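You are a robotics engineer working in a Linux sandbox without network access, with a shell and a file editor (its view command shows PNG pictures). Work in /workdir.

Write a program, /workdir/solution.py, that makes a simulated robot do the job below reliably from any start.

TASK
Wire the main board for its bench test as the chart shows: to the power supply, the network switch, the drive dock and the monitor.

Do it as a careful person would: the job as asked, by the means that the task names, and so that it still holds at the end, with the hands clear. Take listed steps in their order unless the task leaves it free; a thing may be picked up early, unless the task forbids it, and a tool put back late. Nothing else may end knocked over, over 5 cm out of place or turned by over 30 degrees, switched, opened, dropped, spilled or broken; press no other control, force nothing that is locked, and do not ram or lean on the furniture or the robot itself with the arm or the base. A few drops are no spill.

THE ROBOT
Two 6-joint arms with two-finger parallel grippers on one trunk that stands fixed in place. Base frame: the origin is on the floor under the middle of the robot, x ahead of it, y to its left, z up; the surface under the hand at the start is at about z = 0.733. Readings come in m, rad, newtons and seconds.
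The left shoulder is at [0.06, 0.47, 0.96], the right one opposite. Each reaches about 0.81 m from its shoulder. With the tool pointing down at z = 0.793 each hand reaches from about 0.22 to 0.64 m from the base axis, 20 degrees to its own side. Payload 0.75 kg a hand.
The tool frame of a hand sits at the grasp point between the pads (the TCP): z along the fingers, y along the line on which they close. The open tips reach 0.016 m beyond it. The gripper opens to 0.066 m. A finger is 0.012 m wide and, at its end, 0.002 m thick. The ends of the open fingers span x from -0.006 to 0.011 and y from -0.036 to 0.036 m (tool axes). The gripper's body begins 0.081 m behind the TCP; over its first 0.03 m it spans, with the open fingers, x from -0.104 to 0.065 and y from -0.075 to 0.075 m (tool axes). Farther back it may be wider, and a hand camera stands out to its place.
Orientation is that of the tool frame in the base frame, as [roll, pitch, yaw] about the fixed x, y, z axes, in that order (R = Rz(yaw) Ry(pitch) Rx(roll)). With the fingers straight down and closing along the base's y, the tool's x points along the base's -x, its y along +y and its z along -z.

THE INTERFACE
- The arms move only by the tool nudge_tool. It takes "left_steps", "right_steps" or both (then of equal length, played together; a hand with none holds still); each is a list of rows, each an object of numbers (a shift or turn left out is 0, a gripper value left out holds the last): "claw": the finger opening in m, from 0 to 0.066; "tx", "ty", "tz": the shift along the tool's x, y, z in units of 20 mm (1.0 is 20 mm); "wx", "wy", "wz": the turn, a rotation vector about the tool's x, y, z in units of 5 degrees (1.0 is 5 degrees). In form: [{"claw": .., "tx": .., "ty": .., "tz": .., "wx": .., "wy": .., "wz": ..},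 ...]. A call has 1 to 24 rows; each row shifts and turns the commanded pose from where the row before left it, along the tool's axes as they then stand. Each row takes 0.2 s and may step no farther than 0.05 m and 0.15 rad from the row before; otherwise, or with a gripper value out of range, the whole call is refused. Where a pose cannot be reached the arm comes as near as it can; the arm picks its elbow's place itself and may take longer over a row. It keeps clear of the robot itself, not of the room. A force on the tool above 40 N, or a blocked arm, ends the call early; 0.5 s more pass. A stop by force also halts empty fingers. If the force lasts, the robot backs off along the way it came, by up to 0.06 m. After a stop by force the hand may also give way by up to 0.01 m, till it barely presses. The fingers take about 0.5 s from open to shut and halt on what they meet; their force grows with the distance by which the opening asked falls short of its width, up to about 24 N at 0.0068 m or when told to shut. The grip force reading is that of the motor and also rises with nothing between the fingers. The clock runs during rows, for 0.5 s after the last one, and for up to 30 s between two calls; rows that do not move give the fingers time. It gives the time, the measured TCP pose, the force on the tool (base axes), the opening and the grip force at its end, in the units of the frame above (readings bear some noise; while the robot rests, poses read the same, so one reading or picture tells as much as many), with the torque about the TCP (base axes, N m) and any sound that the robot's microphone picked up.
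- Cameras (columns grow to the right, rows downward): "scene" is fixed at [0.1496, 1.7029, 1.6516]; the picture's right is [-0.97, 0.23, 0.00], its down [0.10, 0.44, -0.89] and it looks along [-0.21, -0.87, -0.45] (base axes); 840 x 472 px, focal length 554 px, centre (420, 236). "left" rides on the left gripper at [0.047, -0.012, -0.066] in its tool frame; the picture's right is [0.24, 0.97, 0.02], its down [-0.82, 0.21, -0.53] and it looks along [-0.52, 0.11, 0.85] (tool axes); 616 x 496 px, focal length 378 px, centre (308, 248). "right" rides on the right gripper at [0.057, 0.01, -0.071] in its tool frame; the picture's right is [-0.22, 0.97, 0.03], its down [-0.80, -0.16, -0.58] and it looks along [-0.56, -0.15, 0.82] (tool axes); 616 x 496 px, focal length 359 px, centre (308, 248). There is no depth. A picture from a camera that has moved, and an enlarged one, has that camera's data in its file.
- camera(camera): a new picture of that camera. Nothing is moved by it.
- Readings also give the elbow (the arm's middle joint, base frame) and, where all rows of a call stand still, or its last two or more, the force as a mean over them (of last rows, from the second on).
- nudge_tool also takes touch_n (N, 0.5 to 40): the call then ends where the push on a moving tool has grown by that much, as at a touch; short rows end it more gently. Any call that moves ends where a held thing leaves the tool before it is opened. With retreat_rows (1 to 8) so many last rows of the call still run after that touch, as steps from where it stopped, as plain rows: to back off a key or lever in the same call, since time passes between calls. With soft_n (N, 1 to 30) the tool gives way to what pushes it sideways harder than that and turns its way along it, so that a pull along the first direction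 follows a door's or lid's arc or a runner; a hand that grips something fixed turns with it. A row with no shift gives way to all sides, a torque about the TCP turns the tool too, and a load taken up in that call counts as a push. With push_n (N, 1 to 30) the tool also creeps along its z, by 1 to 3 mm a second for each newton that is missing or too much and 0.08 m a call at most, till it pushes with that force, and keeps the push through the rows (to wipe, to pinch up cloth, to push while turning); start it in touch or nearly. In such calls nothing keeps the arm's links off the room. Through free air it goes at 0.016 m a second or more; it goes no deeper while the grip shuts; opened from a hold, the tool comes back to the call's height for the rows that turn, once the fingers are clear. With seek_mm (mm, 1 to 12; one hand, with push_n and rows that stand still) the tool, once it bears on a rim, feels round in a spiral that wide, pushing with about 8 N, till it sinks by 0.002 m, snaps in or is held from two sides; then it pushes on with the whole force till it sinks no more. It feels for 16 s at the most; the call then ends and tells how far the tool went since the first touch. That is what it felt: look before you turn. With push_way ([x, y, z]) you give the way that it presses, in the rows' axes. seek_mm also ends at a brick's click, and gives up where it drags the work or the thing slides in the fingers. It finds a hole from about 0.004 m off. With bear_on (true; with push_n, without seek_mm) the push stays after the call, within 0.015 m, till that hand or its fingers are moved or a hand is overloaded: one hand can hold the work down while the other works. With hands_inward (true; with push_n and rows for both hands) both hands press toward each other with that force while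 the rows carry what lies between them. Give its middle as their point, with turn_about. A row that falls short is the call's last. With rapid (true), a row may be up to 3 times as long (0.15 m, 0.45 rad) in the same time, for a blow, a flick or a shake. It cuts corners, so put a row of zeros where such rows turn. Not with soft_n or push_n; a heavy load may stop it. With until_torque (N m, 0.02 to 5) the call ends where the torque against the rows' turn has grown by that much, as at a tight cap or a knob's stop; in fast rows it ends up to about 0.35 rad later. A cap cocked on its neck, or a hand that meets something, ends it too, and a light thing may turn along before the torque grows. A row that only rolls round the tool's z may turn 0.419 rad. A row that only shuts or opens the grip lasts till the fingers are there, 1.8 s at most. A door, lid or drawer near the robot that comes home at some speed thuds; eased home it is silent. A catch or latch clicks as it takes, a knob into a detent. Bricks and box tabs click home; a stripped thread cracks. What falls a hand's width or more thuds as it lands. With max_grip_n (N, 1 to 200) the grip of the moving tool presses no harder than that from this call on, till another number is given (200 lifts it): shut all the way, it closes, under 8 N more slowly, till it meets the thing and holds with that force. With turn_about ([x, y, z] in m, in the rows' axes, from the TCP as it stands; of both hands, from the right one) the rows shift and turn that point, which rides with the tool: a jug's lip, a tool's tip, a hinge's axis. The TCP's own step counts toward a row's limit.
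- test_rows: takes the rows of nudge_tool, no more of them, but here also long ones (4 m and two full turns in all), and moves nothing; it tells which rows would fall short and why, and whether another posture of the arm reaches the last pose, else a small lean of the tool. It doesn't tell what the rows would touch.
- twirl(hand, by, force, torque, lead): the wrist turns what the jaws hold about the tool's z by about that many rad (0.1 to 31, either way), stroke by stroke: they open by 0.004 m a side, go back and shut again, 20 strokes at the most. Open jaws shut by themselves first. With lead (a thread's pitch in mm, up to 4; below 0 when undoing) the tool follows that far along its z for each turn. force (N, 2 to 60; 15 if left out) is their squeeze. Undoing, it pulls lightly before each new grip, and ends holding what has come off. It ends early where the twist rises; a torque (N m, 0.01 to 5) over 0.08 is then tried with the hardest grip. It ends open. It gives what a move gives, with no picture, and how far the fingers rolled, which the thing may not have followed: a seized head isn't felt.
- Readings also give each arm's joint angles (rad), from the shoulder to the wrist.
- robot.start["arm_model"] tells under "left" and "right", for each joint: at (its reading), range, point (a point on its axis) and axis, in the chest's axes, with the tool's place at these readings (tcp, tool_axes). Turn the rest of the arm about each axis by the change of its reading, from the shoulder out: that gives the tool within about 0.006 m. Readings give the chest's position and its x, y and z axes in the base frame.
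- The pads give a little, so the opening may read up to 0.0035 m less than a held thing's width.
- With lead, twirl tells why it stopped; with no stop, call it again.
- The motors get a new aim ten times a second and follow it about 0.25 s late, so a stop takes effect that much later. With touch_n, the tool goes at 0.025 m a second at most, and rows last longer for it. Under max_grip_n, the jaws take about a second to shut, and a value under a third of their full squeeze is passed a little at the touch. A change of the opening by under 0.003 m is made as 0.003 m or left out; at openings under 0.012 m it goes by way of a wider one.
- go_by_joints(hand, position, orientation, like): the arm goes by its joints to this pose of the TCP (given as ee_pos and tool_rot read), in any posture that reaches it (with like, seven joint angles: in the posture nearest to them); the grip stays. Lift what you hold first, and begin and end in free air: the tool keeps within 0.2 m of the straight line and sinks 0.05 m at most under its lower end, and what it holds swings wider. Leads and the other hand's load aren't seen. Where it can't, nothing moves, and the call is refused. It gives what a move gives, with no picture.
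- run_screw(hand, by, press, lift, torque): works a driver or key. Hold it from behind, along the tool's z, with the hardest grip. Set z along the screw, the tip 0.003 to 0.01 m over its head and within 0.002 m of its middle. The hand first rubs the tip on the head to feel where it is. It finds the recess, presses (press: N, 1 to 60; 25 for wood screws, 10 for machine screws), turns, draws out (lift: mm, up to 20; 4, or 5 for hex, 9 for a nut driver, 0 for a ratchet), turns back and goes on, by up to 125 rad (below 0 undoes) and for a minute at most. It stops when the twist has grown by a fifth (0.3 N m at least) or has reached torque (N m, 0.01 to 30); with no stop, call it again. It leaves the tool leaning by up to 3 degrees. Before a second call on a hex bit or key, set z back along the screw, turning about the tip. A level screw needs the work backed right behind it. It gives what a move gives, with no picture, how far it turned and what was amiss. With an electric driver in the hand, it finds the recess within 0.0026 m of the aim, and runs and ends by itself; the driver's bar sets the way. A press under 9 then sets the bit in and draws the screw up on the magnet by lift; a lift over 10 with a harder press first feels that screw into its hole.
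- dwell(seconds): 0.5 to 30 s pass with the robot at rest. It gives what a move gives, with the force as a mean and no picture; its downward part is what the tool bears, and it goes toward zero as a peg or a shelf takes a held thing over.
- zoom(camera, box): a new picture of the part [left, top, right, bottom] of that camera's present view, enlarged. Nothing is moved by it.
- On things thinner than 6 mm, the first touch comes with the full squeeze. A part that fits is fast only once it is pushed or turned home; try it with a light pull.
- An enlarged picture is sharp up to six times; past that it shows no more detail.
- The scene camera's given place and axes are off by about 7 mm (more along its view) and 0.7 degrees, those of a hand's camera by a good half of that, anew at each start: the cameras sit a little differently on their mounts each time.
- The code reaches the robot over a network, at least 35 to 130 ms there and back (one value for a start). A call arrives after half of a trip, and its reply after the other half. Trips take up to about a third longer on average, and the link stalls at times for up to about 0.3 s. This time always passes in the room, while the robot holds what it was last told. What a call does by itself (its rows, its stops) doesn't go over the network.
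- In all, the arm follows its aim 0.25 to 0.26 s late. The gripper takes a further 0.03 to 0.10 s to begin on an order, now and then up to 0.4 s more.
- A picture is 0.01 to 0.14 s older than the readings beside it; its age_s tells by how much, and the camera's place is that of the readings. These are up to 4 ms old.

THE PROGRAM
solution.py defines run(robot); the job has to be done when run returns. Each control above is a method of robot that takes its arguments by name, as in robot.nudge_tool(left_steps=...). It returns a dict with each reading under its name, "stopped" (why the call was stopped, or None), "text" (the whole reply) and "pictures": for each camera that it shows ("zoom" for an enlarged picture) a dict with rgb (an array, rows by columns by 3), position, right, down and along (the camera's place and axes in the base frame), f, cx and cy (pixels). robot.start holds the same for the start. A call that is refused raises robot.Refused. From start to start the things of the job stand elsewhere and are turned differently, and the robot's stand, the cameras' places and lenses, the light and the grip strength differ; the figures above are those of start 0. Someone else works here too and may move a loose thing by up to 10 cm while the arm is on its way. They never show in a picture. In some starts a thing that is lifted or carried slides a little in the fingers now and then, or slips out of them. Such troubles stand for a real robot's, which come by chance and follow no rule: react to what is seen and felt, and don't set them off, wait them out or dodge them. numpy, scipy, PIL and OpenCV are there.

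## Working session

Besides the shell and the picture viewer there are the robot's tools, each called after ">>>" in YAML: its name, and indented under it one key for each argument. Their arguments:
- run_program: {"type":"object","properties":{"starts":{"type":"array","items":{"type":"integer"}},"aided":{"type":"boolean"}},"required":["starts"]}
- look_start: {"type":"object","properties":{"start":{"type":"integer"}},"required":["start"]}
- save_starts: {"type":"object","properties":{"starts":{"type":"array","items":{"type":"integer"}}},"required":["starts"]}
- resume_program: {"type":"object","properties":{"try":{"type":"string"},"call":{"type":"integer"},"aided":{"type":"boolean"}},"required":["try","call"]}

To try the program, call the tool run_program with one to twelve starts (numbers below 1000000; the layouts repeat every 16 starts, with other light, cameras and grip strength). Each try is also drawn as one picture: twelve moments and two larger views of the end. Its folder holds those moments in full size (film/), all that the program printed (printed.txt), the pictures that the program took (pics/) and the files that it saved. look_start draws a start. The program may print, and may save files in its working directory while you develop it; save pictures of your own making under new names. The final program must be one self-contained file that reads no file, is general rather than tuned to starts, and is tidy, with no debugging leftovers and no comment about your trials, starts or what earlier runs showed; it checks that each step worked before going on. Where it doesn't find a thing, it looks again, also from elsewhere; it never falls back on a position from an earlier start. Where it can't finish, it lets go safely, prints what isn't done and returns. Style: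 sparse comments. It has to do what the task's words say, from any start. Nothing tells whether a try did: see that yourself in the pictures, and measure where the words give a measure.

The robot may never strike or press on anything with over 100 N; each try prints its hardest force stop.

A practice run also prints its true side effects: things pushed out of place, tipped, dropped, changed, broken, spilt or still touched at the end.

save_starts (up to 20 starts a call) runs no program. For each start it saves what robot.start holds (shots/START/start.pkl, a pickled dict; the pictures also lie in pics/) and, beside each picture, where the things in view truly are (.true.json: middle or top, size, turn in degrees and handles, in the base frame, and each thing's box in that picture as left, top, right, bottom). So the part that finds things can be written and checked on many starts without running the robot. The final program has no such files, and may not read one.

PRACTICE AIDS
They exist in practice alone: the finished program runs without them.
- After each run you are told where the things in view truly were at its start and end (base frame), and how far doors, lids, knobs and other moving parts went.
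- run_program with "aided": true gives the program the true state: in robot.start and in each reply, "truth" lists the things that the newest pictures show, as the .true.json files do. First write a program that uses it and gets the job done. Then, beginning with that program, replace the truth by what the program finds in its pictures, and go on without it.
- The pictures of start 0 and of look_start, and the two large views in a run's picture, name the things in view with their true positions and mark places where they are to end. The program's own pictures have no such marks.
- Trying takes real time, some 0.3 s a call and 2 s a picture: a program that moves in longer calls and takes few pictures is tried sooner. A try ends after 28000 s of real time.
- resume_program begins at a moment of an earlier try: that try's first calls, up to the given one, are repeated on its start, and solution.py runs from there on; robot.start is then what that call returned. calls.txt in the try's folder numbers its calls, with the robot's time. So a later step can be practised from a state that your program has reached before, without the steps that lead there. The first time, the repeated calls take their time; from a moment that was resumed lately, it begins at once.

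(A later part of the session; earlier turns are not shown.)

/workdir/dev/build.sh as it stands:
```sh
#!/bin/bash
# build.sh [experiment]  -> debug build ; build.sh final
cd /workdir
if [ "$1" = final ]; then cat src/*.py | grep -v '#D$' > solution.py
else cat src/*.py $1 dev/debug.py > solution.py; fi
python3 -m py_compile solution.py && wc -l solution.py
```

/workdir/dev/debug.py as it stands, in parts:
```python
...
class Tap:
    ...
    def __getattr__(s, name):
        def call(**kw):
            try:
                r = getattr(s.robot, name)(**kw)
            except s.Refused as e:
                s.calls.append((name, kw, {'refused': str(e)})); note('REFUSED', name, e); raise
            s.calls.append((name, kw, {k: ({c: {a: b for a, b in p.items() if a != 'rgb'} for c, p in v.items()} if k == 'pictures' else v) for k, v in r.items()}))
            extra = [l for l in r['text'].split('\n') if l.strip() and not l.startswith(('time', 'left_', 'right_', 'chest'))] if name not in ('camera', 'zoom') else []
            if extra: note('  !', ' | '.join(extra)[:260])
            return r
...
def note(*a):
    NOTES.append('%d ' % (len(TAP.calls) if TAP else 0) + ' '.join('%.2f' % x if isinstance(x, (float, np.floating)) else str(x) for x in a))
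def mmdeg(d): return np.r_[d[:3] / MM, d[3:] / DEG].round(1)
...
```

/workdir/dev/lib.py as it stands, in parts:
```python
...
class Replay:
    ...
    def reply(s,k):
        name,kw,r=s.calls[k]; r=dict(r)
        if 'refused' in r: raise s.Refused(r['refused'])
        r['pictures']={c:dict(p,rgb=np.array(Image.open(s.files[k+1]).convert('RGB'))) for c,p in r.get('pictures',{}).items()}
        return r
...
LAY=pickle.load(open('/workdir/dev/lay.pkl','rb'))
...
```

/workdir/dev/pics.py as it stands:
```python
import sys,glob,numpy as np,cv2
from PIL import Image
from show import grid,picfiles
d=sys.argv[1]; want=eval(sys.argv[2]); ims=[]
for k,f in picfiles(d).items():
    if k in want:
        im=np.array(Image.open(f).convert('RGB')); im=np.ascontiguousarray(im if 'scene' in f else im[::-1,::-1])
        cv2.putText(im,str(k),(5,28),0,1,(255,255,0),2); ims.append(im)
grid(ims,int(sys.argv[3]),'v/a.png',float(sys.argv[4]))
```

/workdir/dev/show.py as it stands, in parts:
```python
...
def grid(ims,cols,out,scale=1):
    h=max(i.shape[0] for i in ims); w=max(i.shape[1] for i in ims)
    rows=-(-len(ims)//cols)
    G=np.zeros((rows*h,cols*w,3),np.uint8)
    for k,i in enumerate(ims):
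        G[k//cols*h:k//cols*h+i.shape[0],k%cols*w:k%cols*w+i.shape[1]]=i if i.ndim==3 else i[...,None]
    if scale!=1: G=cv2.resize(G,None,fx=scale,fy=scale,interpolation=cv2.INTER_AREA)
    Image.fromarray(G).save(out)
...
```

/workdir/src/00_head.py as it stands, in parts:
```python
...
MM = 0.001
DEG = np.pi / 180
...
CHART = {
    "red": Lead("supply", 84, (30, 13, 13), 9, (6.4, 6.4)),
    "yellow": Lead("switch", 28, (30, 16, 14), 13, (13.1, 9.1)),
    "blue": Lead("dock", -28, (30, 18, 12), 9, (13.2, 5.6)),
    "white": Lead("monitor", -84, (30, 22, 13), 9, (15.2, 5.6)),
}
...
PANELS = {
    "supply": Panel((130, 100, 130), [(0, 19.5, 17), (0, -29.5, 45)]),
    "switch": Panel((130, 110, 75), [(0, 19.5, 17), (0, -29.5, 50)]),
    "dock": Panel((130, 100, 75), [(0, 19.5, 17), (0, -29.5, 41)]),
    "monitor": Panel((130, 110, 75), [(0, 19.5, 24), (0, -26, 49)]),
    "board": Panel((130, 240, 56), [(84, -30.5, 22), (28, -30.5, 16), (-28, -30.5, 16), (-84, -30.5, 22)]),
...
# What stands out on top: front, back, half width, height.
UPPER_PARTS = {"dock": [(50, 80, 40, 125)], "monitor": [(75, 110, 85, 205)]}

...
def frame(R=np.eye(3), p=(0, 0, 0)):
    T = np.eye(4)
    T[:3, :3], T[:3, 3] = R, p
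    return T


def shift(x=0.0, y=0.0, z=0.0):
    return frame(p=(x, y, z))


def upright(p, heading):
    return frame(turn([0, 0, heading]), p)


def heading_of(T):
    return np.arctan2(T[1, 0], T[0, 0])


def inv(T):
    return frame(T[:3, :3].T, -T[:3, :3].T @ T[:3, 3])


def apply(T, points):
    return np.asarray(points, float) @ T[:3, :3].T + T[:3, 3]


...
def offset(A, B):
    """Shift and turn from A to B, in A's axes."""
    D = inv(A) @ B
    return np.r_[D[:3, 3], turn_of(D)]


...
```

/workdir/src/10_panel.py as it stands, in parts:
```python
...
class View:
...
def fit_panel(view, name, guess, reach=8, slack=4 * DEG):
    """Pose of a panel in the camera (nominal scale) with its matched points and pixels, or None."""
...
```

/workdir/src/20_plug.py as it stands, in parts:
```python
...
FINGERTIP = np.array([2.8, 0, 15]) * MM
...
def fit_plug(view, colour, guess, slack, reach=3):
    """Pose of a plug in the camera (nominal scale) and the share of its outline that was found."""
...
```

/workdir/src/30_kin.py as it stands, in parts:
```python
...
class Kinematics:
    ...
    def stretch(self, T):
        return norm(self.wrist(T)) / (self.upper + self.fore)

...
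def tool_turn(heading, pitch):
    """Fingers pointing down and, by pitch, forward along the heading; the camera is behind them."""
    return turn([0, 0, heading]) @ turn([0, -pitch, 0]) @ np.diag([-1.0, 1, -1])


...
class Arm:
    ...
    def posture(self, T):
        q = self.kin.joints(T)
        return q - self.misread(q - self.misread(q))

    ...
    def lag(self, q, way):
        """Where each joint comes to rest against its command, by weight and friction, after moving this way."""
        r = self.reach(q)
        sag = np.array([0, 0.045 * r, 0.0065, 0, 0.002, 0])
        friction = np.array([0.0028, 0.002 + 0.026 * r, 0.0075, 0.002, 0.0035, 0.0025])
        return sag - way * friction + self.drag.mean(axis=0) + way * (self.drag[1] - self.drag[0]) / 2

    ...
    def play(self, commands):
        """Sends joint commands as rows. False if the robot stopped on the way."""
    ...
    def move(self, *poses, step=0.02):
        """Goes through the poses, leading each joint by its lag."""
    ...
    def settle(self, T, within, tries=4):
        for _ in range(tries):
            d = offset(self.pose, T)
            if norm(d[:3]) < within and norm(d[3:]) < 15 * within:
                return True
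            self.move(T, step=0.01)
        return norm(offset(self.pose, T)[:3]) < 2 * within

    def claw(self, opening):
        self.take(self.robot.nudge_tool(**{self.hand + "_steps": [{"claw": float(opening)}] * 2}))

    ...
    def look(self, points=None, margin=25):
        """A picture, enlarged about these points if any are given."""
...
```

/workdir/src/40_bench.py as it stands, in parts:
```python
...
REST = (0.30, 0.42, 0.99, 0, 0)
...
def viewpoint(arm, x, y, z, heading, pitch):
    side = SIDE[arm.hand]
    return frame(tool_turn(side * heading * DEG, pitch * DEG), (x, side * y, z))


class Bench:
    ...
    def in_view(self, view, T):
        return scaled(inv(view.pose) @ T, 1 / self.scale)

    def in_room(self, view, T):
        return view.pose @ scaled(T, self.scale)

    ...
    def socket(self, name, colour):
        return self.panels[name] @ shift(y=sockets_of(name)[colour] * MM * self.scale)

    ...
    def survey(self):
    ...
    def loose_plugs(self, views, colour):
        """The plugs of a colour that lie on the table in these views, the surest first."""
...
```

View /workdir/v/a.png

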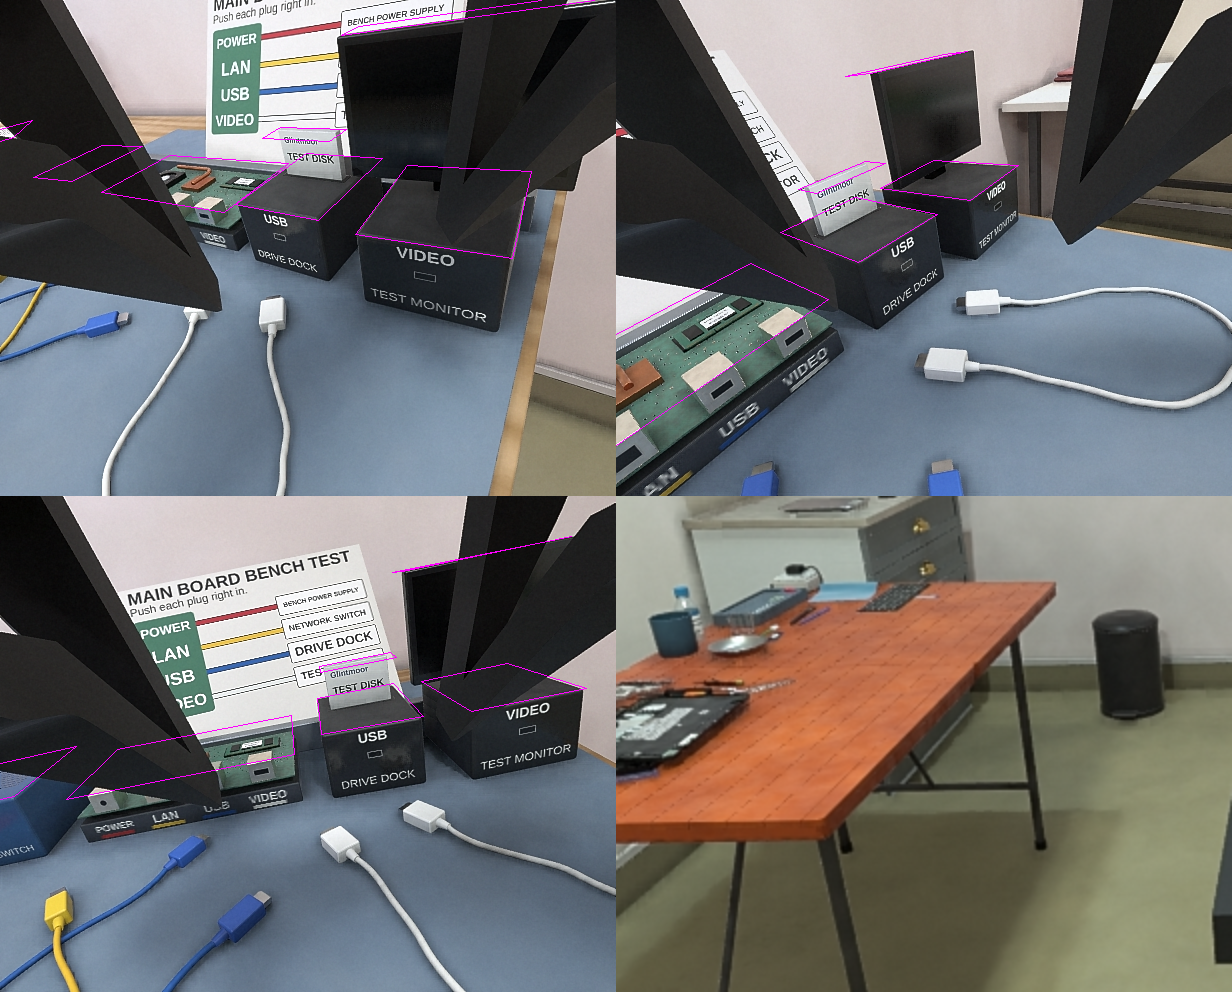

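```bash
cd /workdir && sed -i 's/"monitor": \[(75, 110, 85, 205)\]/"monitor": [(68, 100, 85, 205)]/' src/00_head.py && cat > dev/e7.py <<'E'

def grip_on(bench, colour, pitch, back=17):
    R = tool_turn(0, pitch)
    height = (1.5 + 5 * np.sin(abs(pitch)) - CHART[colour].body[2] * bench.scale / 2) * MM
    return frame(R, np.array([-back * MM * bench.scale, 0, height]) - R @ FINGERTIP)

def around(T, x, y, z):
    return apply(T, np.array([(a, b, c) for a in x for b in y for c in z]) * MM)

def tr(arm, name):
    t = arm.reply.get('truth') or []
    return [(x['centre'], x.get('yaw'), x.get('tilt')) for x in (t['things'] if isinstance(t, dict) else t) if name in x['name']]

def pick(B, arm, colour, plug, pitch):
    G = grip_on(B, colour, pitch)
    W = CHART[colour].body[1] * MM * B.scale
    arm.move(shift(z=0.1) @ plug @ G, shift(z=0.04) @ plug @ G)
    for h in (0.016, 0.0):
        view = arm.look(around(plug, (-45, 15), (-15, 15), (0,)))
        T, q = fit_plug(view, colour, B.in_view(view, plug), [5 * MM, 5 * MM, 2 * MM, 3 * DEG, 3 * DEG, 8 * DEG])
        new = B.in_room(view, T)
        note('plug', q, mmdeg(offset(plug, new)))
        plug = upright((*new[:2, 3], plug[2, 3]), heading_of(new))
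        if h: arm.claw(W + 0.012)
        arm.settle(shift(z=h) @ plug @ G, 1 * MM)
        note('at', mmdeg(offset(shift(z=h) @ plug, arm.pose @ inv(G))), arm.force)
    view = arm.look(around(plug, (-45, 15), (-15, 15), (0,)))
    arm.claw(0)
    note('width', arm.width / MM, W / MM, arm.reply[arm.hand + '_gripper_force'])
    view = arm.look(around(plug, (-45, 15), (-15, 15), (0,)))
    held = inv(arm.pose) @ plug
    arm.move(shift(z=0.02) @ arm.pose, shift(z=0.06) @ plug @ shift(-0.02) @ G, step=0.01)
    return held

def measure(B, arm, colour, name, held):
    sock = B.socket(name, colour)
    view = arm.look(np.vstack([around(arm.pose @ held, (-42, 10), (-12, 12), (0,)), around(sock, (0,), (-55, 55), (-38, 25))]), 10)
    T, q = fit_plug(view, colour, B.in_view(view, arm.pose @ held), [3 * MM] * 3 + [1 * DEG, 4 * DEG, 1 * DEG])
    plug = B.in_room(view, T)
    fit = fit_panel(view, name, B.in_view(view, B.panels[name]), slack=1 * DEG)
    panel = B.in_room(view, fit[0]) if fit else B.panels[name]
    sock = panel @ inv(B.panels[name]) @ sock
    note('  held', q, mmdeg(offset(arm.pose @ held, plug)), 'panel', len(fit[1]) if fit else None, mmdeg(offset(B.panels[name], panel)), 'REL', mmdeg(offset(sock, plug)))
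    B.panels[name] = panel
    return inv(arm.pose) @ plug, sock

def insert(B, arm, colour, name, held):
    tip = CHART[colour].tip * MM
    sock = B.socket(name, colour)
    arm.move(sock @ shift(-tip - 0.05, 0, 0.02) @ inv(held), sock @ shift(-tip - 0.04) @ inv(held))
    for gap in (0.02, 0.008, 0.003, 0.002):
        held, sock = measure(B, arm, colour, name, held)
        arm.move(sock @ shift(-tip - gap) @ inv(held), step=0.005)
    held, sock = measure(B, arm, colour, name, held)
    extra = np.zeros(6)
    for k in range(14):
        d = offset(sock, arm.pose @ held)
        q = arm.posture(sock @ shift(d[0] + 0.003) @ inv(held))
        arm.play([q - arm.lag(q, np.clip((q - arm.q) / 0.0006, -1, 1)) + extra])
        extra += 0.8 * (q - arm.q)
        note('push', mmdeg(offset(sock, arm.pose @ held)), 'F', sock[:3, :3].T @ arm.force, 'extra', (extra * 1e3).round(0), arm.width / MM)
        measure(B, arm, colour, name, held)
        if (sock[:3, :3].T @ arm.force)[0] < -30 or d[0] > 0.005: break
    arm.move(arm.pose)
    arm.claw(arm.width + 0.012)
    measure(B, arm, colour, name, held)
    arm.move(shift(z=0.03) @ arm.pose @ shift(0, 0, -0.02), shift(z=0.07) @ arm.pose @ shift(0, 0, -0.04))
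    arm.look()

def run(robot):
    B = Bench(robot)
    B.survey()
    for colour, arm, pitch in (('blue', B.arms[1], 25), ('red', B.arms[0], 20)):
        plugs = sorted(B.loose_plugs(B.views, colour)[:2], key=lambda T: -T[1, 3])
        names = sorted(['board', CHART[colour].device], key=lambda n: -B.socket(n, colour)[1, 3])
        for plug, name in zip(plugs, names):
            note('=====', colour, name, arm.kin.stretch(B.socket(name, colour) @ grip_on(B, colour, pitch * DEG)))
            insert(B, arm, colour, name, pick(B, arm, colour, plug, (28 if name == 'board' else pitch) * DEG))
        arm.move(viewpoint(arm, *REST))
E
dev/build.sh dev/e7.py
```

```text
976 solution.py
```

>>> run_program:
  starts: [0]
  aided: true

```text
start 0: the program ran to its end; ended at 214 s after 234 calls; force stops 0; side effects: none; picture: runs/010_start0/film.png
truly, at the start (base frame, m): red lead middle [0.308, 0.162, 0.735]; red plug middle [0.397, 0.229, 0.74], turned -92.0 degrees; red plug middle [0.442, 0.159, 0.74], turned -63.0 degrees; yellow lead middle [0.392, 0.048, 0.737]; yellow plug middle [0.519, 0.085, 0.74], turned -100.0 degrees; yellow plug middle [0.496, 0.054, 0.74], turned -83.0 degrees; blue lead middle [0.301, -0.038, 0.737]; blue plug middle [0.414, -0.027, 0.74], turned -118.0 degrees; blue plug middle [0.407, -0.128, 0.739], turned -117.0 degrees; white lead middle [0.362, -0.32, 0.736]; white plug middle [0.494, -0.302, 0.74], turned -92.0 degrees; white plug middle [0.457, -0.39, 0.74], turned -108.0 degrees; drive dock middle [0.594, -0.279, 0.794], turned -87.0 degrees; test monitor middle [0.59, -0.427, 0.833], turned -95.0 degrees; main board test rig middle [0.588, -0.082, 0.76], turned -90.0 degrees; network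 switch middle [0.626, 0.112, 0.77], turned -92.0 degrees
truly, at the end (base frame, m): red lead middle [0.432, 0.157, 0.751]; red plug middle [0.528, 0.301, 0.777], turned -96.0 degrees; red plug middle [0.517, -0.003, 0.774], turned -93.0 degrees; yellow lead middle [0.392, 0.048, 0.736]; yellow plug middle [0.519, 0.085, 0.741], turned -100.0 degrees; yellow plug middle [0.496, 0.054, 0.74], turned -81.0 degrees; blue lead middle [0.374, -0.105, 0.744]; blue plug middle [0.525, -0.113, 0.775], turned -92.0 degrees; blue plug middle [0.438, -0.17, 0.739], turned -106.0 degrees; white lead middle [0.362, -0.32, 0.736]; white plug middle [0.494, -0.302, 0.74], turned -92.0 degrees; white plug middle [0.457, -0.39, 0.74], turned -108.0 degrees; test monitor middle [0.59, -0.427, 0.833], turned -95.0 degrees; wireless card middle [0.57, 0.494, 0.746], turned -95.0 degrees; bench power supply middle [0.605, 0.292, 0.796], turned -97.0 degrees; green memory card middle [0.577, 0.573, 0.746], turned -95.0 degrees
```

```bash
cd /workdir && cat runs/010_start0/notes.txt | tr -s ' ' | head -70
```

```text
3 ! left joints allow a turn about the tool's z of: [1.92, -4.189]
5 ! left joints allow a turn about the tool's z of: [3.316, -2.618]
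7 ! left joints allow a turn about the tool's z of: [4.538, -1.571]
9 ! left joints allow a turn about the tool's z of: [3.665, -2.269]
11 ! left joints allow a turn about the tool's z of: [4.887, -1.047]
13 ! left joints allow a turn about the tool's z of: [4.014, -2.094]
15 ! left joints allow a turn about the tool's z of: [3.316, -2.618]
17 ! left joints allow a turn about the tool's z of: [4.538, -1.396]
19 ! left joints allow a turn about the tool's z of: [3.142, -2.793]
20 ! right joints allow a turn about the tool's z of: [4.189, -1.92]
22 ! right joints allow a turn about the tool's z of: [2.618, -3.316]
24 ! right joints allow a turn about the tool's z of: [1.571, -4.538]
26 ! right joints allow a turn about the tool's z of: [2.269, -3.665]
28 ! right joints allow a turn about the tool's z of: [1.047, -4.887]
30 ! right joints allow a turn about the tool's z of: [2.094, -4.014]
32 ! right joints allow a turn about the tool's z of: [2.618, -3.316]
34 ! right joints allow a turn about the tool's z of: [1.396, -4.538]
36 ! right joints allow a turn about the tool's z of: [2.793, -3.142]
36 blue [(3.78, '(435 -33 739.9 h-28.2)'), (2.96, '(429 -133 740.2 h-26.7)'), (0.02, '(605 174 741.0 h-156.3)'), (0.02, '(598 182 741.0 h-133.5)')]
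36 ===== blue board 0.86
37 ! right joints allow a turn about the tool's z of: [1.396, -4.712]
38 ! right joints allow a turn about the tool's z of: [1.396, -4.712]
39 plug 0.96 [ 1.6 0.4 0.9 1.3 -0.4 0.2]
40 ! right joints allow a turn about the tool's z of: [1.396, -4.712]
41 ! right joints allow a turn about the tool's z of: [1.222, -4.712]
42 ! right joints allow a turn about the tool's z of: [1.222, -4.712]
43 ! right joints allow a turn about the tool's z of: [1.222, -4.712]
44 ! right joints allow a turn about the tool's z of: [1.222, -4.712]
44 at [-1. 0.2 0.7 0.2 0.2 -0.5] [ 1.6 4.1 -5.9]
45 plug 0.92 [ 1.1 -0.3 0. -0.7 1.9 0.2]
46 ! right joints allow a turn about the tool's z of: [1.222, -4.712]
47 ! right joints allow a turn about the tool's z of: [1.222, -4.712]
48 ! right joints allow a turn about the tool's z of: [1.222, -4.712]
48 at [-0.8 0.6 0.3 -0. -0. 0.1] [ 7.4 11.9 -3.7]
50 ! right joints allow a turn about the tool's z of: [1.222, -4.712]
50 width 16.60 17.57 23.90
52 ! right joints allow a turn about the tool's z of: [1.222, -4.712]
53 ! right joints allow a turn about the tool's z of: [1.745, -4.189]
54 held 0.83 [-2.2 0.5 1.5 0.5 3.1 0. ] panel 6 [ 0.5 -0.6 1. 0.1 -0.1 0.1] REL [-51.5 -0.1 -0.1 0.1 3.2 -0.2]
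55 ! right joints allow a turn about the tool's z of: [1.745, -4.363]
56 held 0.76 [-0.8 -0.1 -0. -0.4 0.5 -0.4] panel 10 [ 0.2 -0. 0.5 0.1 0.6 0.1] REL [-29.7 0.5 -1.2 -0.7 -0.2 -0.6]
57 ! right joints allow a turn about the tool's z of: [1.745, -4.189]
58 held 0.77 [ 0.4 0.3 0.2 0.8 -0.9 0.8] panel 10 [-0.3 0.1 0.1 -0.1 -0.7 -0.3] REL [-16. 0.3 0.3 0.9 -0.2 1. ]
59 ! right joints allow a turn about the tool's z of: [1.745, -4.189]
60 held 0.79 [ 0. -0.1 -0. 0.1 0.1 -0.2] panel 12 [ 0.1 -0. -0. -0. 0. 0. ] REL [-12.8 -0.2 -0.6 0.3 0.1 -0.3]
61 ! right joints allow a turn about the tool's z of: [1.745, -4.189]
62 held 0.79 [ 0. 0. 0. -0.3 -0.2 0.1] panel 11 [-0.1 0.2 -0.3 0. 0. -0. ] REL [-10.8 -0.5 -0.5 -0.5 -0.2 0.2]
63 ! right joints allow a turn about the tool's z of: [1.745, -4.189]
63 push [-9.3 0.5 -0.5 -0.2 0. 0.2] F [-7.21 -6.58 3.53] extra [-2. 0. -2. 1. -1. -0.] 16.60
64 held 0.83 [ 0.1 0.1 0.9 -0.1 -3. 0.2] panel 12 [ 0.1 -0.3 0.3 0. 0.1 0. ] REL [-9. 0.9 0.1 -0.3 -3.1 0.4]
65 ! right joints allow a turn about the tool's z of: [1.745, -4.189]
65 push [-8.9 1. -0.7 0.1 0.2 -0.2] F [-10.01 -9.07 4.14] extra [-6. 1. -5. -1. -3. -5.] 16.60
66 held 0.84 [ 0.2 0. 0.9 -0.1 -2.9 0.1] panel 11 [ 0. 0.2 0.1 0. -0. 0. ] REL [-8.7 1.2 0.1 -0.1 -2.8 -0.2]
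67 ! right joints allow a turn about the tool's z of: [1.745, -4.189]
67 push [-7.2 1.3 -0.7 0.4 0.3 -0.2] F [-6.49 -3.08 5.02] extra [-7. 1. -4. -9. -3. -6.] 16.60
68 held 0.85 [ 0.1 0. 1. -0.1 -3.3 -0. ] panel 11 [ 0.6 0.6 -0.3 -0. -0. -0.1] REL [-7.8 0.9 0.1 0.2 -3.1 -0.2]
69 ! right joints allow a turn about the tool's z of: [1.745, -4.189]
69 push [-6.7 1.4 -0.8 -0.1 0.2 0.3] F [-11.5 -7.67 4.94] extra [-11. 2. -7. -10. -3. -4.] 16.60
70 held 0.86 [ 0.1 0. 1. -0. -3.2 -0. ] panel 11 [ 0. 0.3 0.1 0. -0. -0. ] REL [-7.4 0.7 0. -0.2 -3.1 0.4]
71 ! right joints allow a turn about the tool's z of: [1.745, -4.189]
71 push [-6.6 1.4 -0.8 -0.3 0.2 0.2] F [-14.31 -9.66 5.05] extra [-16. 2. -9. -11. -5. -3.] 16.60
72 held 0.83 [ 0.1 0. 1. 0. -3.2 0.1] panel 11 [ 0.1 -0.1 0.1 0. -0. -0. ] REL [-7.2 0.7 0. -0.3 -3.2 0.4]
73 ! right joints allow a turn about the tool's z of: [1.745, -4.189]
73 push [-6. 1.8 -0.9 -0.2 0.1 0. ] F [-16.81 -11.15 7.66] extra [-21. 0. -8. -9. -11. -8.] 16.60
74 held 0.84 [ 0.1 -0. 1. 0.2 -3.3 0. ] panel 11 [ 0.3 0.2 -0.2 -0. -0. -0. ] REL [-6.8 0.6 -0. -0.1 -3.3 0.2]
75 ! right joints allow a turn about the tool's z of: [1.745, -4.189]
75 push [-5.4 1.9 -0.9 0.1 0.2 -0.1] F [-11.31 -6.07 0.84] extra [-25. 0. -9. -11. -11. -11.] 16.60
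76 held 0.85 [ 0.2 -0. 1. 0.5 -3.4 0.1] panel 11 [ 0.3 0.4 0. 0. -0. -0. ] REL [-6.1 0.6 0. 0.5 -3.4 0.1]
77 ! right joints allow a turn about the tool's z of: [1.745, -4.189]
77 push [-3.4 2.3 -1.1 -0.1 0. 0.5] F [-16.11 -9.36 5.55] extra [-28. -2. -8. -11. -10. -8.] 16.60
```

```bash
cd /workdir && sed -i "s/'right_', 'chest'))\]/'right_', 'chest')) and 'joints allow' not in l]/" dev/debug.py; grep -v 'joints allow a turn about the tool.s z of: [^|]*$' runs/010_start0/notes.txt | tr -s ' ' | sed -n '27,200p' | grep -v 'held' | sed 's/extra.*\] / /' | cut -c1-130; grep '!' runs/010_start0/notes.txt | grep '|' | cut -c1-200; python3 dev/pics.py runs/010_start0 '[39,45,49,51,54,58,62,78,90]' 3 0.7
```

```text
77 push [-3.4 2.3 -1.1 -0.1 0. 0.5] F [-16.11 -9.36 5.55]  16.60
79 push [-3.3 2.3 -1.2 -0.1 0.1 0.5] F [-18.01 -10.45 6.16]  16.60
81 push [-2.7 2.4 -1.4 0. 0.3 0.3] F [-15.31 -7.56 2.85]  16.60
83 push [-0.5 2.1 -1.1 -0. -0.1 0.4] F [-11.31 -4.67 0.64]  16.60
85 push [ 8.3 -4.5 -0.9 -0.1 0.1 -0.1] F [-9.82 -6.18 -1.57]  16.60
87 push [13.5 -4.6 -0.9 -0.3 0.1 -0.8] F [-13.32 -8.87 -1.25]  16.60
93 ===== blue dock 0.69
95 plug 0.00 [ 0. -0. 0. -0. 0. -0.]
97 at [-0.1 0.5 0.4 0.3 0.1 0.2] [-3.8 -4.6 2.3]
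98 plug 0.00 [ 0. 0. -0. -0. 0. -0.]
100 at [-0.1 0.7 -0.3 0.2 -0.1 -0. ] [5.2 6.8 1.9]
102 width 0.00 17.57 19.10
115 push [-8.7 -0.1 -0.6 0. 0.1 0.3] F [-6.3 -1.55 1.3 ]  0.00
117 push [-5.7 -0.4 0.6 0.1 0.1 0.1] F [-5.23 -2.21 0.9 ]  0.00
119 push [-2.9 -0.8 -0.4 0. -0.2 -0.5] F [-5.36 -2.81 1.9 ]  0.00
121 push [ 1.3 0.7 -0.4 -0.1 0.1 -0. ] F [-6.44 -2.35 2.3 ]  0.00
123 push [ 4.1 0.4 0.4 -0.1 0. 0.1] F [-5.95 -2.47 1.5 ]  0.00
125 push [ 6.5 0.4 -0. -0.1 -0.1 0.1] F [-6.84 -2.33 1.9 ]  0.00
127 push [ 8.8 0.3 -0.5 -0.1 0.1 0.1] F [-6.3 -3.36 1.6 ]  0.00
134 red [(3.72, '(421 231 740.9 h-1.5)'), (4.95, '(463 169 740.8 h27.4)')]
134 ===== red supply 0.70
136 plug 0.99 [ 0.5 0.2 0.6 -0.3 -1.1 -0.2]
138 at [-0.2 0.4 -0.9 0.4 0.3 -0.3] [ 1. -0.8 2.8]
139 plug 1.00 [ 0. 0.2 0.6 1.2 -1.2 -0. ]
140 at [ 0.9 -0.2 -0.3 -0. -0.1 -0. ] [ 1.6 -0.8 2.6]
142 width 11.30 12.69 23.90
155 push [-7.7 -0.3 0. -0.1 0.1 0.2] F [-5.77 2.18 2.61]  11.30
157 push [-6.5 -0.4 -0. 0. 0.2 0.3] F [-10.38 2.07 4.12]  11.30
159 push [-5.3 -0.6 -0.5 0.1 0.3 0.2] F [-13.78 2.8 6.53]  11.30
161 push [-3.6 -0.5 -2.3 -0.2 0.5 -0.3] F [-16.77 3.47 6.53]  11.30
163 push [-3.3 -0.6 -2.3 0.3 0.3 -0.6] F [-13.61 2.92 -1.47]  11.30
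165 push [-3.3 -0.7 -1.9 0. 0.6 0. ] F [-10.39 1.06 -3.68]  11.30
167 push [-1. -0.7 -0.5 0.1 0.1 -0.1] F [-14.23 1.24 -2.27]  11.30
169 push [ 1.6 -0.8 -0.2 -0. 0.1 -0. ] F [-20.81 1.71 5.14]  11.30
171 push [ 6.6 -0.2 -0.4 -0. -0.3 -0. ] F [-11.95 1.59 0.42]  11.30
173 push [11.1 0.7 -0.2 -0.1 -0.1 -0.2] F [-13.25 2.45 -0.07]  11.30
179 ===== red board 1.03
181 plug 0.53 [ 2. -5.2 -0.7 0.7 2.1 -35.7]
184 at [ 0.8 -0.6 0.2 -0.4 -0. 0.3] [-0.3 0.9 -4.3]
185 plug 1.00 [ 2.6 -1. 0.7 0.4 0.6 -1.7]
186 at [ 0.9 -0.2 0.1 -0.3 -0.1 0.1] [-5.4 4. 3.8]
188 width 11.30 12.69 23.70
201 push [-10. -0.3 0.7 0.2 0.1 -0. ] F [-9.81 14.71 2.39]  11.30
203 push [-8.7 -0.7 0.4 0. 0.2 0.3] F [-12.62 16.21 3.78]  11.30
205 push [-8.1 -0.8 0.6 -0.2 0.2 0.1] F [-9.68 12.29 4.89]  11.30
207 push [-5.9 -1.4 -1.3 -0.1 -0.4 -0.4] F [ 1.82 -8.25 4.29]  11.50
209 push [-5.9 -1.1 -1.6 0. 0.3 -1. ] F [-8.7 11.83 -0.91]  11.30
211 push [-6. -1. -1.5 -0. 0.4 -0.9] F [-10.17 12.24 -0.91]  11.30
213 push [-6. -1. -1.5 -0. 0.4 -0.8] F [-1.62 1.22 0.3 ]  11.30
215 push [-6. -1.1 -1.5 -0.2 0.2 -0.5] F [-9.63 11.3 -1.91]  11.30
217 push [-6. -1. -1.6 -0.2 0.2 -0.4] F [ 2.95 -9.52 -1.91]  11.30
219 push [-6. -0.9 -1.5 -0.1 0.2 -0.3] F [-6.5 5.87 -2.01]  11.30
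221 push [-6. -0.1 -1. 0.2 0.3 -0.2] F [-7.98 9.08 -2.91]  11.30
223 push [-5.8 -0.1 -1.4 0.1 -0.3 0.4] F [-0.33 -6.19 0.29]  11.30
225 push [-5.8 -0. -1.3 -0. 0.4 0.1] F [-7.28 5.01 1.88]  11.30
227 push [-5.6 -0.1 -1.1 0.1 0.5 -0.2] F [-2.06 -3.86 -3.21]  11.30
234 cpu 13.55
211   ! left hand out of reach, approached as far as the arm can: row 1 (row 1: joint 2 at its end (1 is at the shoulder); short by 0.004 m and 0.017 rad) | left joints allow a turn about the tool's z
```

View /workdir/v/a.png

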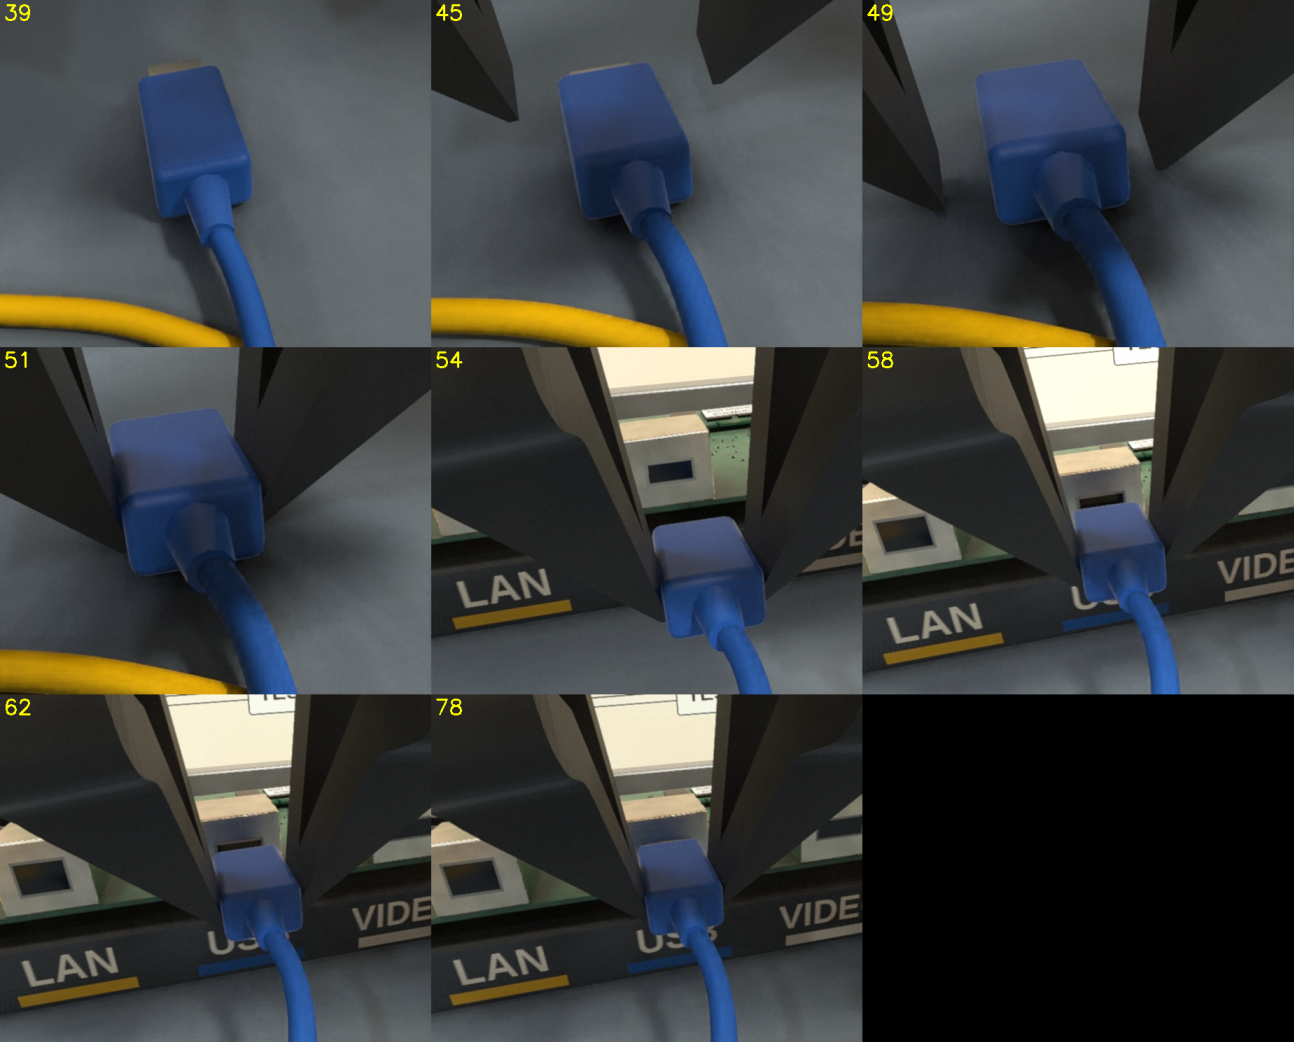

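```bash
cd /workdir && grep held runs/010_start0/notes.txt | tr -s ' ' | awk '($1>76 && $1<93) || ($1>144 && $1<180)'; python3 dev/pics.py runs/010_start0 '[88,91,93,154,174,177,179,181,234]' 3 0.7
```

```text
78 held 0.75 [ 0.1 -0. 1.3 0.3 -3.8 -0.1] panel 11 [ 1. 0.4 0.1 -0. -0. 0. ] REL [-5.6 0.4 0.1 0.1 -3.9 0.5]
80 held 0.85 [ 0.3 -0. 1.2 0.6 -4.1 0.1] panel 11 [ 0. 0. -0.1 -0. -0. 0. ] REL [-5.3 0.5 -0. 0.5 -4. 0.7]
82 held 0.85 [ 0.1 0. 1.3 0.2 -4. 0.1] panel 11 [ 0.8 0.2 0.3 0.1 -0. 0. ] REL [-5.5 0.5 0. 0.2 -3.8 0.3]
84 held 0.82 [ 0.1 0. 1.3 0.6 -4.1 0.1] panel 12 [ 2.9 -0.6 -0.3 -0.1 0.1 0.5] REL [-5.4 0.5 -0. 0.4 -4.5 0. ]
86 held 0.78 [ 0.2 0.1 1.2 0.6 -4. 0.4] panel 13 [ 6.8 -6.3 0.4 -0. 0.1 2.7] REL [-5.2 0.7 -0. 0.4 -4.3 -3. ]
88 held 0.82 [ 0.2 0.1 1.2 0.8 -4.1 0.4] panel 14 [ 4.2 -0.1 0. 0. 0. 0.6] REL [-5.2 0.9 -0.1 0.3 -4.3 -4.1]
91 held 0.78 [-0.1 -0.1 1.3 0.6 -3.8 -0.1] panel 13 [-0.1 -0.3 0. 0. -0.4 0. ] REL [-5.3 0.7 0.1 0.1 -3.5 -4.8]
146 held 0.75 [ 0.5 0. 0.3 -0.1 -1.5 -0.5] panel 6 [ 1.3 -0.1 0.5 -0. -0.3 0.2] REL [-47.8 -1.1 0.6 -0.3 -1.5 -0.5]
148 held 0.71 [ 0. -0.1 -0.1 -0.2 0.1 -0.1] panel 6 [ 0.3 -0. -0.3 -0.1 0.3 -0.2] REL [-29. -1. 0.1 -0.1 -0. -0.1]
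150 held 0.71 [-0.3 -0.1 0.2 0. 0.6 -0. ] panel None [0. 0. 0. 0. 0. 0.] REL [-17.3 -0.2 -0. -0.1 0.5 0. ]
152 held 0.74 [ 0.5 0. -0.2 -0.1 -1. -0.1] panel 9 [-1.2 -0.5 0.9 0.1 -0.1 0.3] REL [-9. 0.2 -0. -0.2 -1. -0.5]
154 held 0.74 [-0.1 -0. 0. -0. 0.3 0. ] panel 8 [ 0. 0. -0.3 0. 0. -0. ] REL [-10.7 0.3 0.6 0.1 0.1 0.2]
156 held 0.71 [-0. 0. 0.2 0.1 -0.6 0.1] panel 9 [-0.1 -0.3 -0.2 -0. -0. 0.1] REL [-7.6 -0.2 0.2 -0. -0.5 0.1]
158 held 0.70 [ 0.1 0. 0.1 0. -0.7 0.1] panel 11 [ 0.1 -0. -0. 0. -0. 0. ] REL [-6. -0.1 0.1 -0. -0.5 0.1]
160 held 0.71 [-0. -0.1 0.4 0.2 -0.9 -0.1] panel 12 [ 0.2 0. 0. -0. 0. 0. ] REL [-5.2 -0.2 0.2 0.3 -0.6 -0.1]
162 held 0.72 [-0.1 -0. 1.7 -0. -5.3 -0. ] panel 11 [-0.1 -0.2 0.2 -0. 0. -0. ] REL [-3.8 -0.1 -0.3 -0.2 -4.7 -0.6]
164 held 0.76 [-0.1 0. 1.6 -0.1 -5.5 0. ] panel 11 [ 0.2 0. -0.3 -0. 0. -0. ] REL [-3.5 -0. -0.3 0.2 -5.1 -0.7]
166 held 0.70 [-0.2 -0.1 1.3 -0.3 -4.1 -0.3] panel 12 [-0. -0. 0.1 -0. -0.1 0. ] REL [-3.6 -0.1 -0.1 -0.2 -3.4 -0.4]
168 held 0.68 [-0.3 -0.1 0.4 -0.3 -1. -0.3] panel 13 [ 1.8 -0.4 -0. -0. -0. 0. ] REL [-3.4 -0. 0.2 -0.2 -0.9 -0.6]
170 held 0.66 [-0.4 -0.1 0.1 -0.2 -0.2 -0.2] panel 13 [ 2.5 -0. 0.2 0. 0. 0.1] REL [-3.1 0. 0.2 -0.2 0. -0.5]
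172 held 0.63 [-0.6 -0.1 0.5 -0.5 -1.1 -0.2] panel 13 [ 3.9 0.4 -0. -0. -0. -0.2] REL [-2.7 -0.1 0.2 -0.5 -1.3 -0.3]
174 held 0.62 [-0.7 -0.1 0.1 -0.1 0.4 -0.2] panel 14 [ 4.5 1.1 -0.1 -0. 0. -0.3] REL [-2.8 -0.1 0.3 -0.3 0.4 -0.2]
177 held 0.82 [-0.5 -0.4 -0.2 -0.3 -0.4 -0.2] panel 12 [ 0. 0.3 0.2 0. 0.1 -0. ] REL [-2.3 -0. 0.1 -0.3 -0.6 0. ]
```

View /workdir/v/a.png

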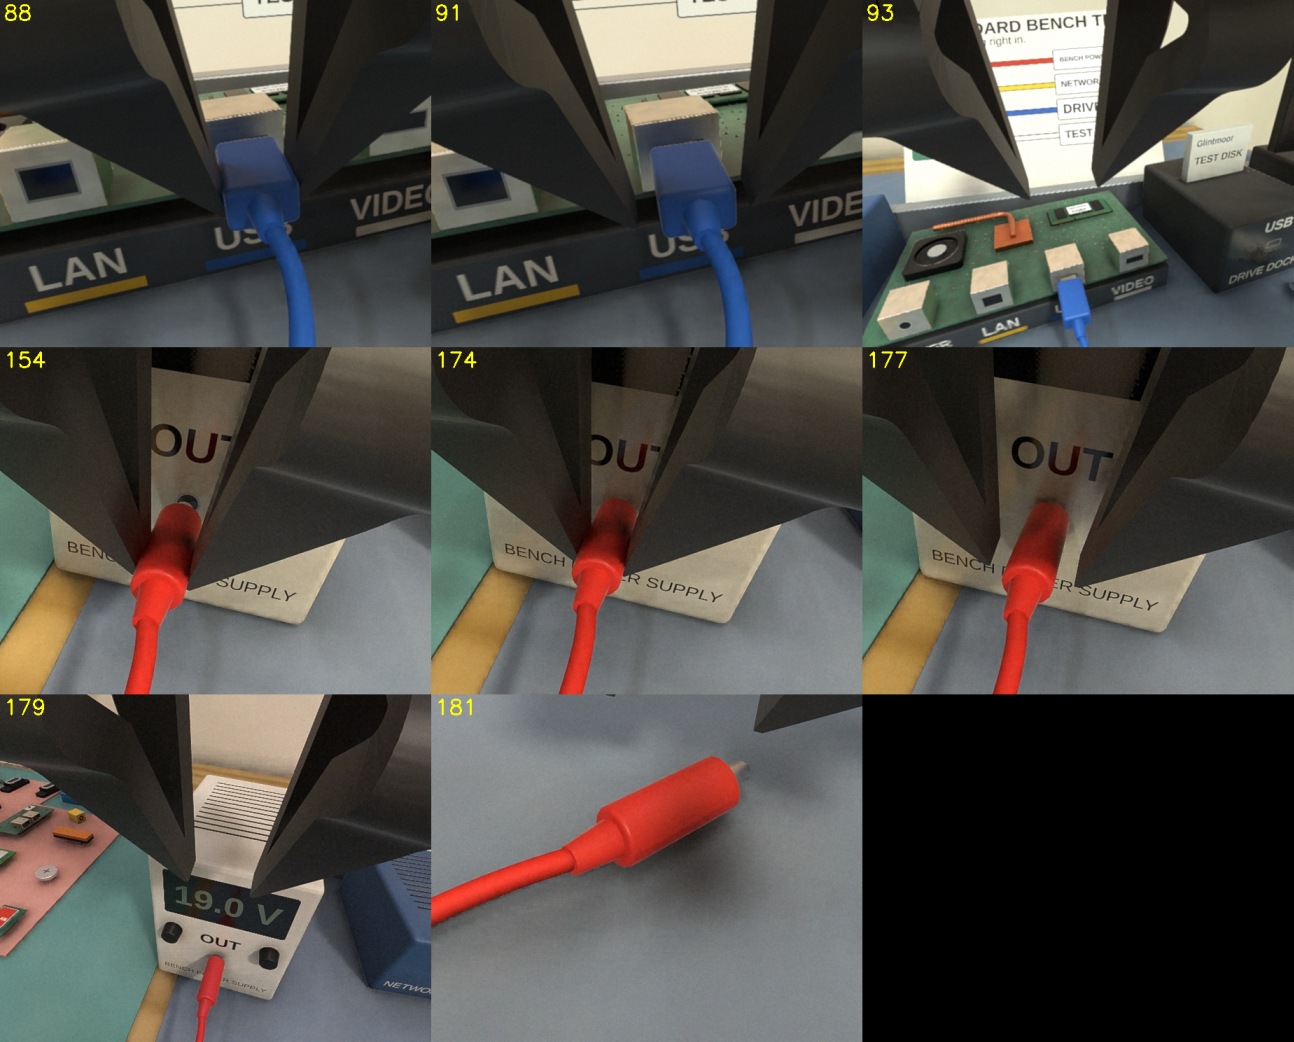

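```bash
cd /workdir && cat > dev/t.py <<'E'
from lib import *
ims=[]
for st in range(16):
    P,PL,s=LAY[st][:3]
    S=pickle.load(open(f'shots/{st}/start.pkl','rb')); v=View(S['pictures']['scene'])
    z=P['board'][2,3]-0.044*s+0.03
    T=inv(v.pose)
    # ortho: right = -y, down = -x ; 1.5mm/px
    k=0.0016
    H=v.K@np.c_[-T[:3,1]*k,-T[:3,0]*k,apply(T,(0.80,0.55,z))]
    im=cv2.warpPerspective(v.rgb.astype(np.uint8),H,(700,230),flags=cv2.INTER_CUBIC|cv2.WARP_INVERSE_MAP)
    for n,p in P.items():
        d,w,h=np.array(PANELS[n].size)*MM*s
        c=apply(p,[(0,w/2,0),(d,w/2,0),(d,-w/2,0),(0,-w/2,0)])
        cv2.polylines(im,[np.c_[(0.55-c[:,1])/k,(0.80-c[:,0])/k].astype(np.int32)],True,(255,0,255))
    cv2.putText(im,str(st),(5,20),0,.7,(255,255,0),2)
    ims.append(im)
grid(ims[:10],2,'v/a.png')
E
python3 dev/t.py
```

```text
Traceback (most recent call last):
  File "/workdir/dev/t.py", line 6, in <module>
    z=P['board'][2,3]-0.044*s+0.03
      ~^^^^^^^^^
KeyError: 'board'
```

View /workdir/v/a.png

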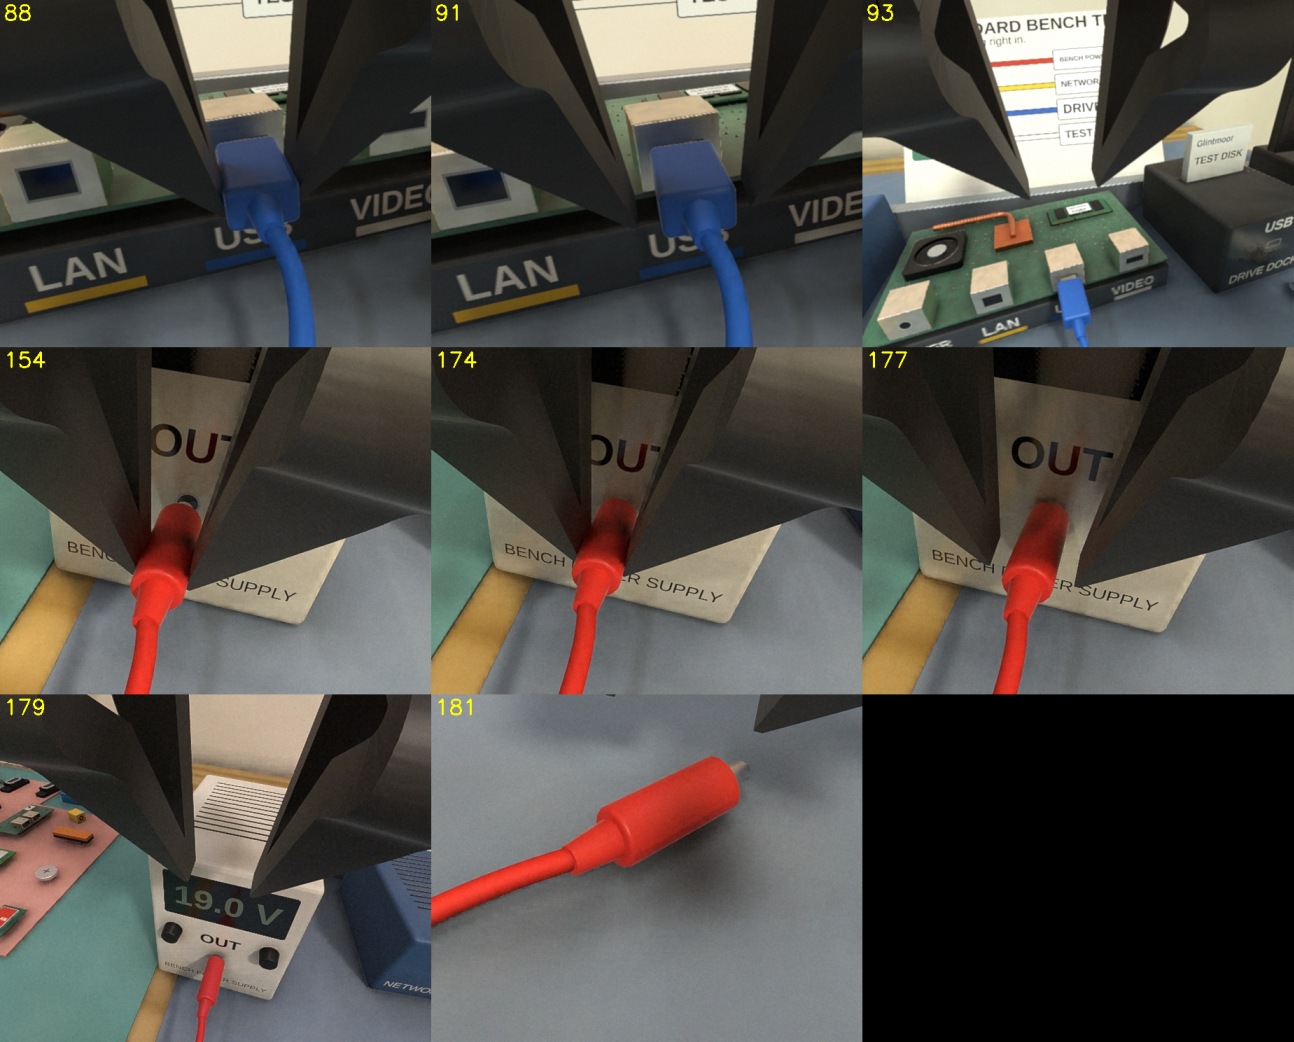

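```bash
cd /workdir && cat > dev/t.py <<'E'
from lib import *
TC=pickle.load(open('dev/truecam.pkl','rb')); print(type(TC),list(TC)[:3])
ims=[]
for st in range(12):
    P,PL,s=LAY[st][:3]
    L=pickle.load(open(f'runs/005_start{st}/log.pkl','rb'))
    z=P['board'][2,3]-0.044*s+0.03*s
    k=0.0016; W=[]
    for i in (3,4,5,9,10,11,0,6):
        v=View(L[i][2]); T=inv(TC[st,i] if (st,i) in TC else TC[st][i])
        H=v.K@np.c_[-T[:3,1]*k,-T[:3,0]*k,apply(T,(0.80,0.55,z))]
        br=np.percentile([e[2]['rgb'].max(2) for e in L if e[1]==L[i][1]],80,axis=0)>85
        W.append(cv2.warpPerspective(np.dstack([v.rgb,br*255]).astype(np.uint8),H,(700,210),flags=cv2.INTER_LINEAR|cv2.WARP_INVERSE_MAP))
    im=np.zeros((210,700,3),np.uint8)
    for w in W[::-1]: im[w[...,3]>250]=w[w[...,3]>250][:,:3]
    for n,p in P.items():
        d,w,h=np.array(PANELS[n].size)*MM*s
        c=apply(p,[(0,w/2,0),(d,w/2,0),(d,-w/2,0),(0,-w/2,0)])
        cv2.polylines(im,[np.c_[(0.55-c[:,1])/k,(0.80-c[:,0])/k].astype(np.int32)],True,(255,0,255))
    cv2.putText(im,str(st),(5,20),0,.7,(255,255,0),2)
    ims.append(im)
grid(ims,2,'v/a.png')
E
python3 dev/t.py
```

```text
<class 'dict'> [(0, 0), (0, 1), (0, 2)]Traceback (most recent call last):
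  File "/workdir/dev/t.py", line 10, in <module>
    v=View(L[i][2]); T=inv(TC[st,i] if (st,i) in TC else TC[st][i])
                                                         ~~^^^^
KeyError: 2
```

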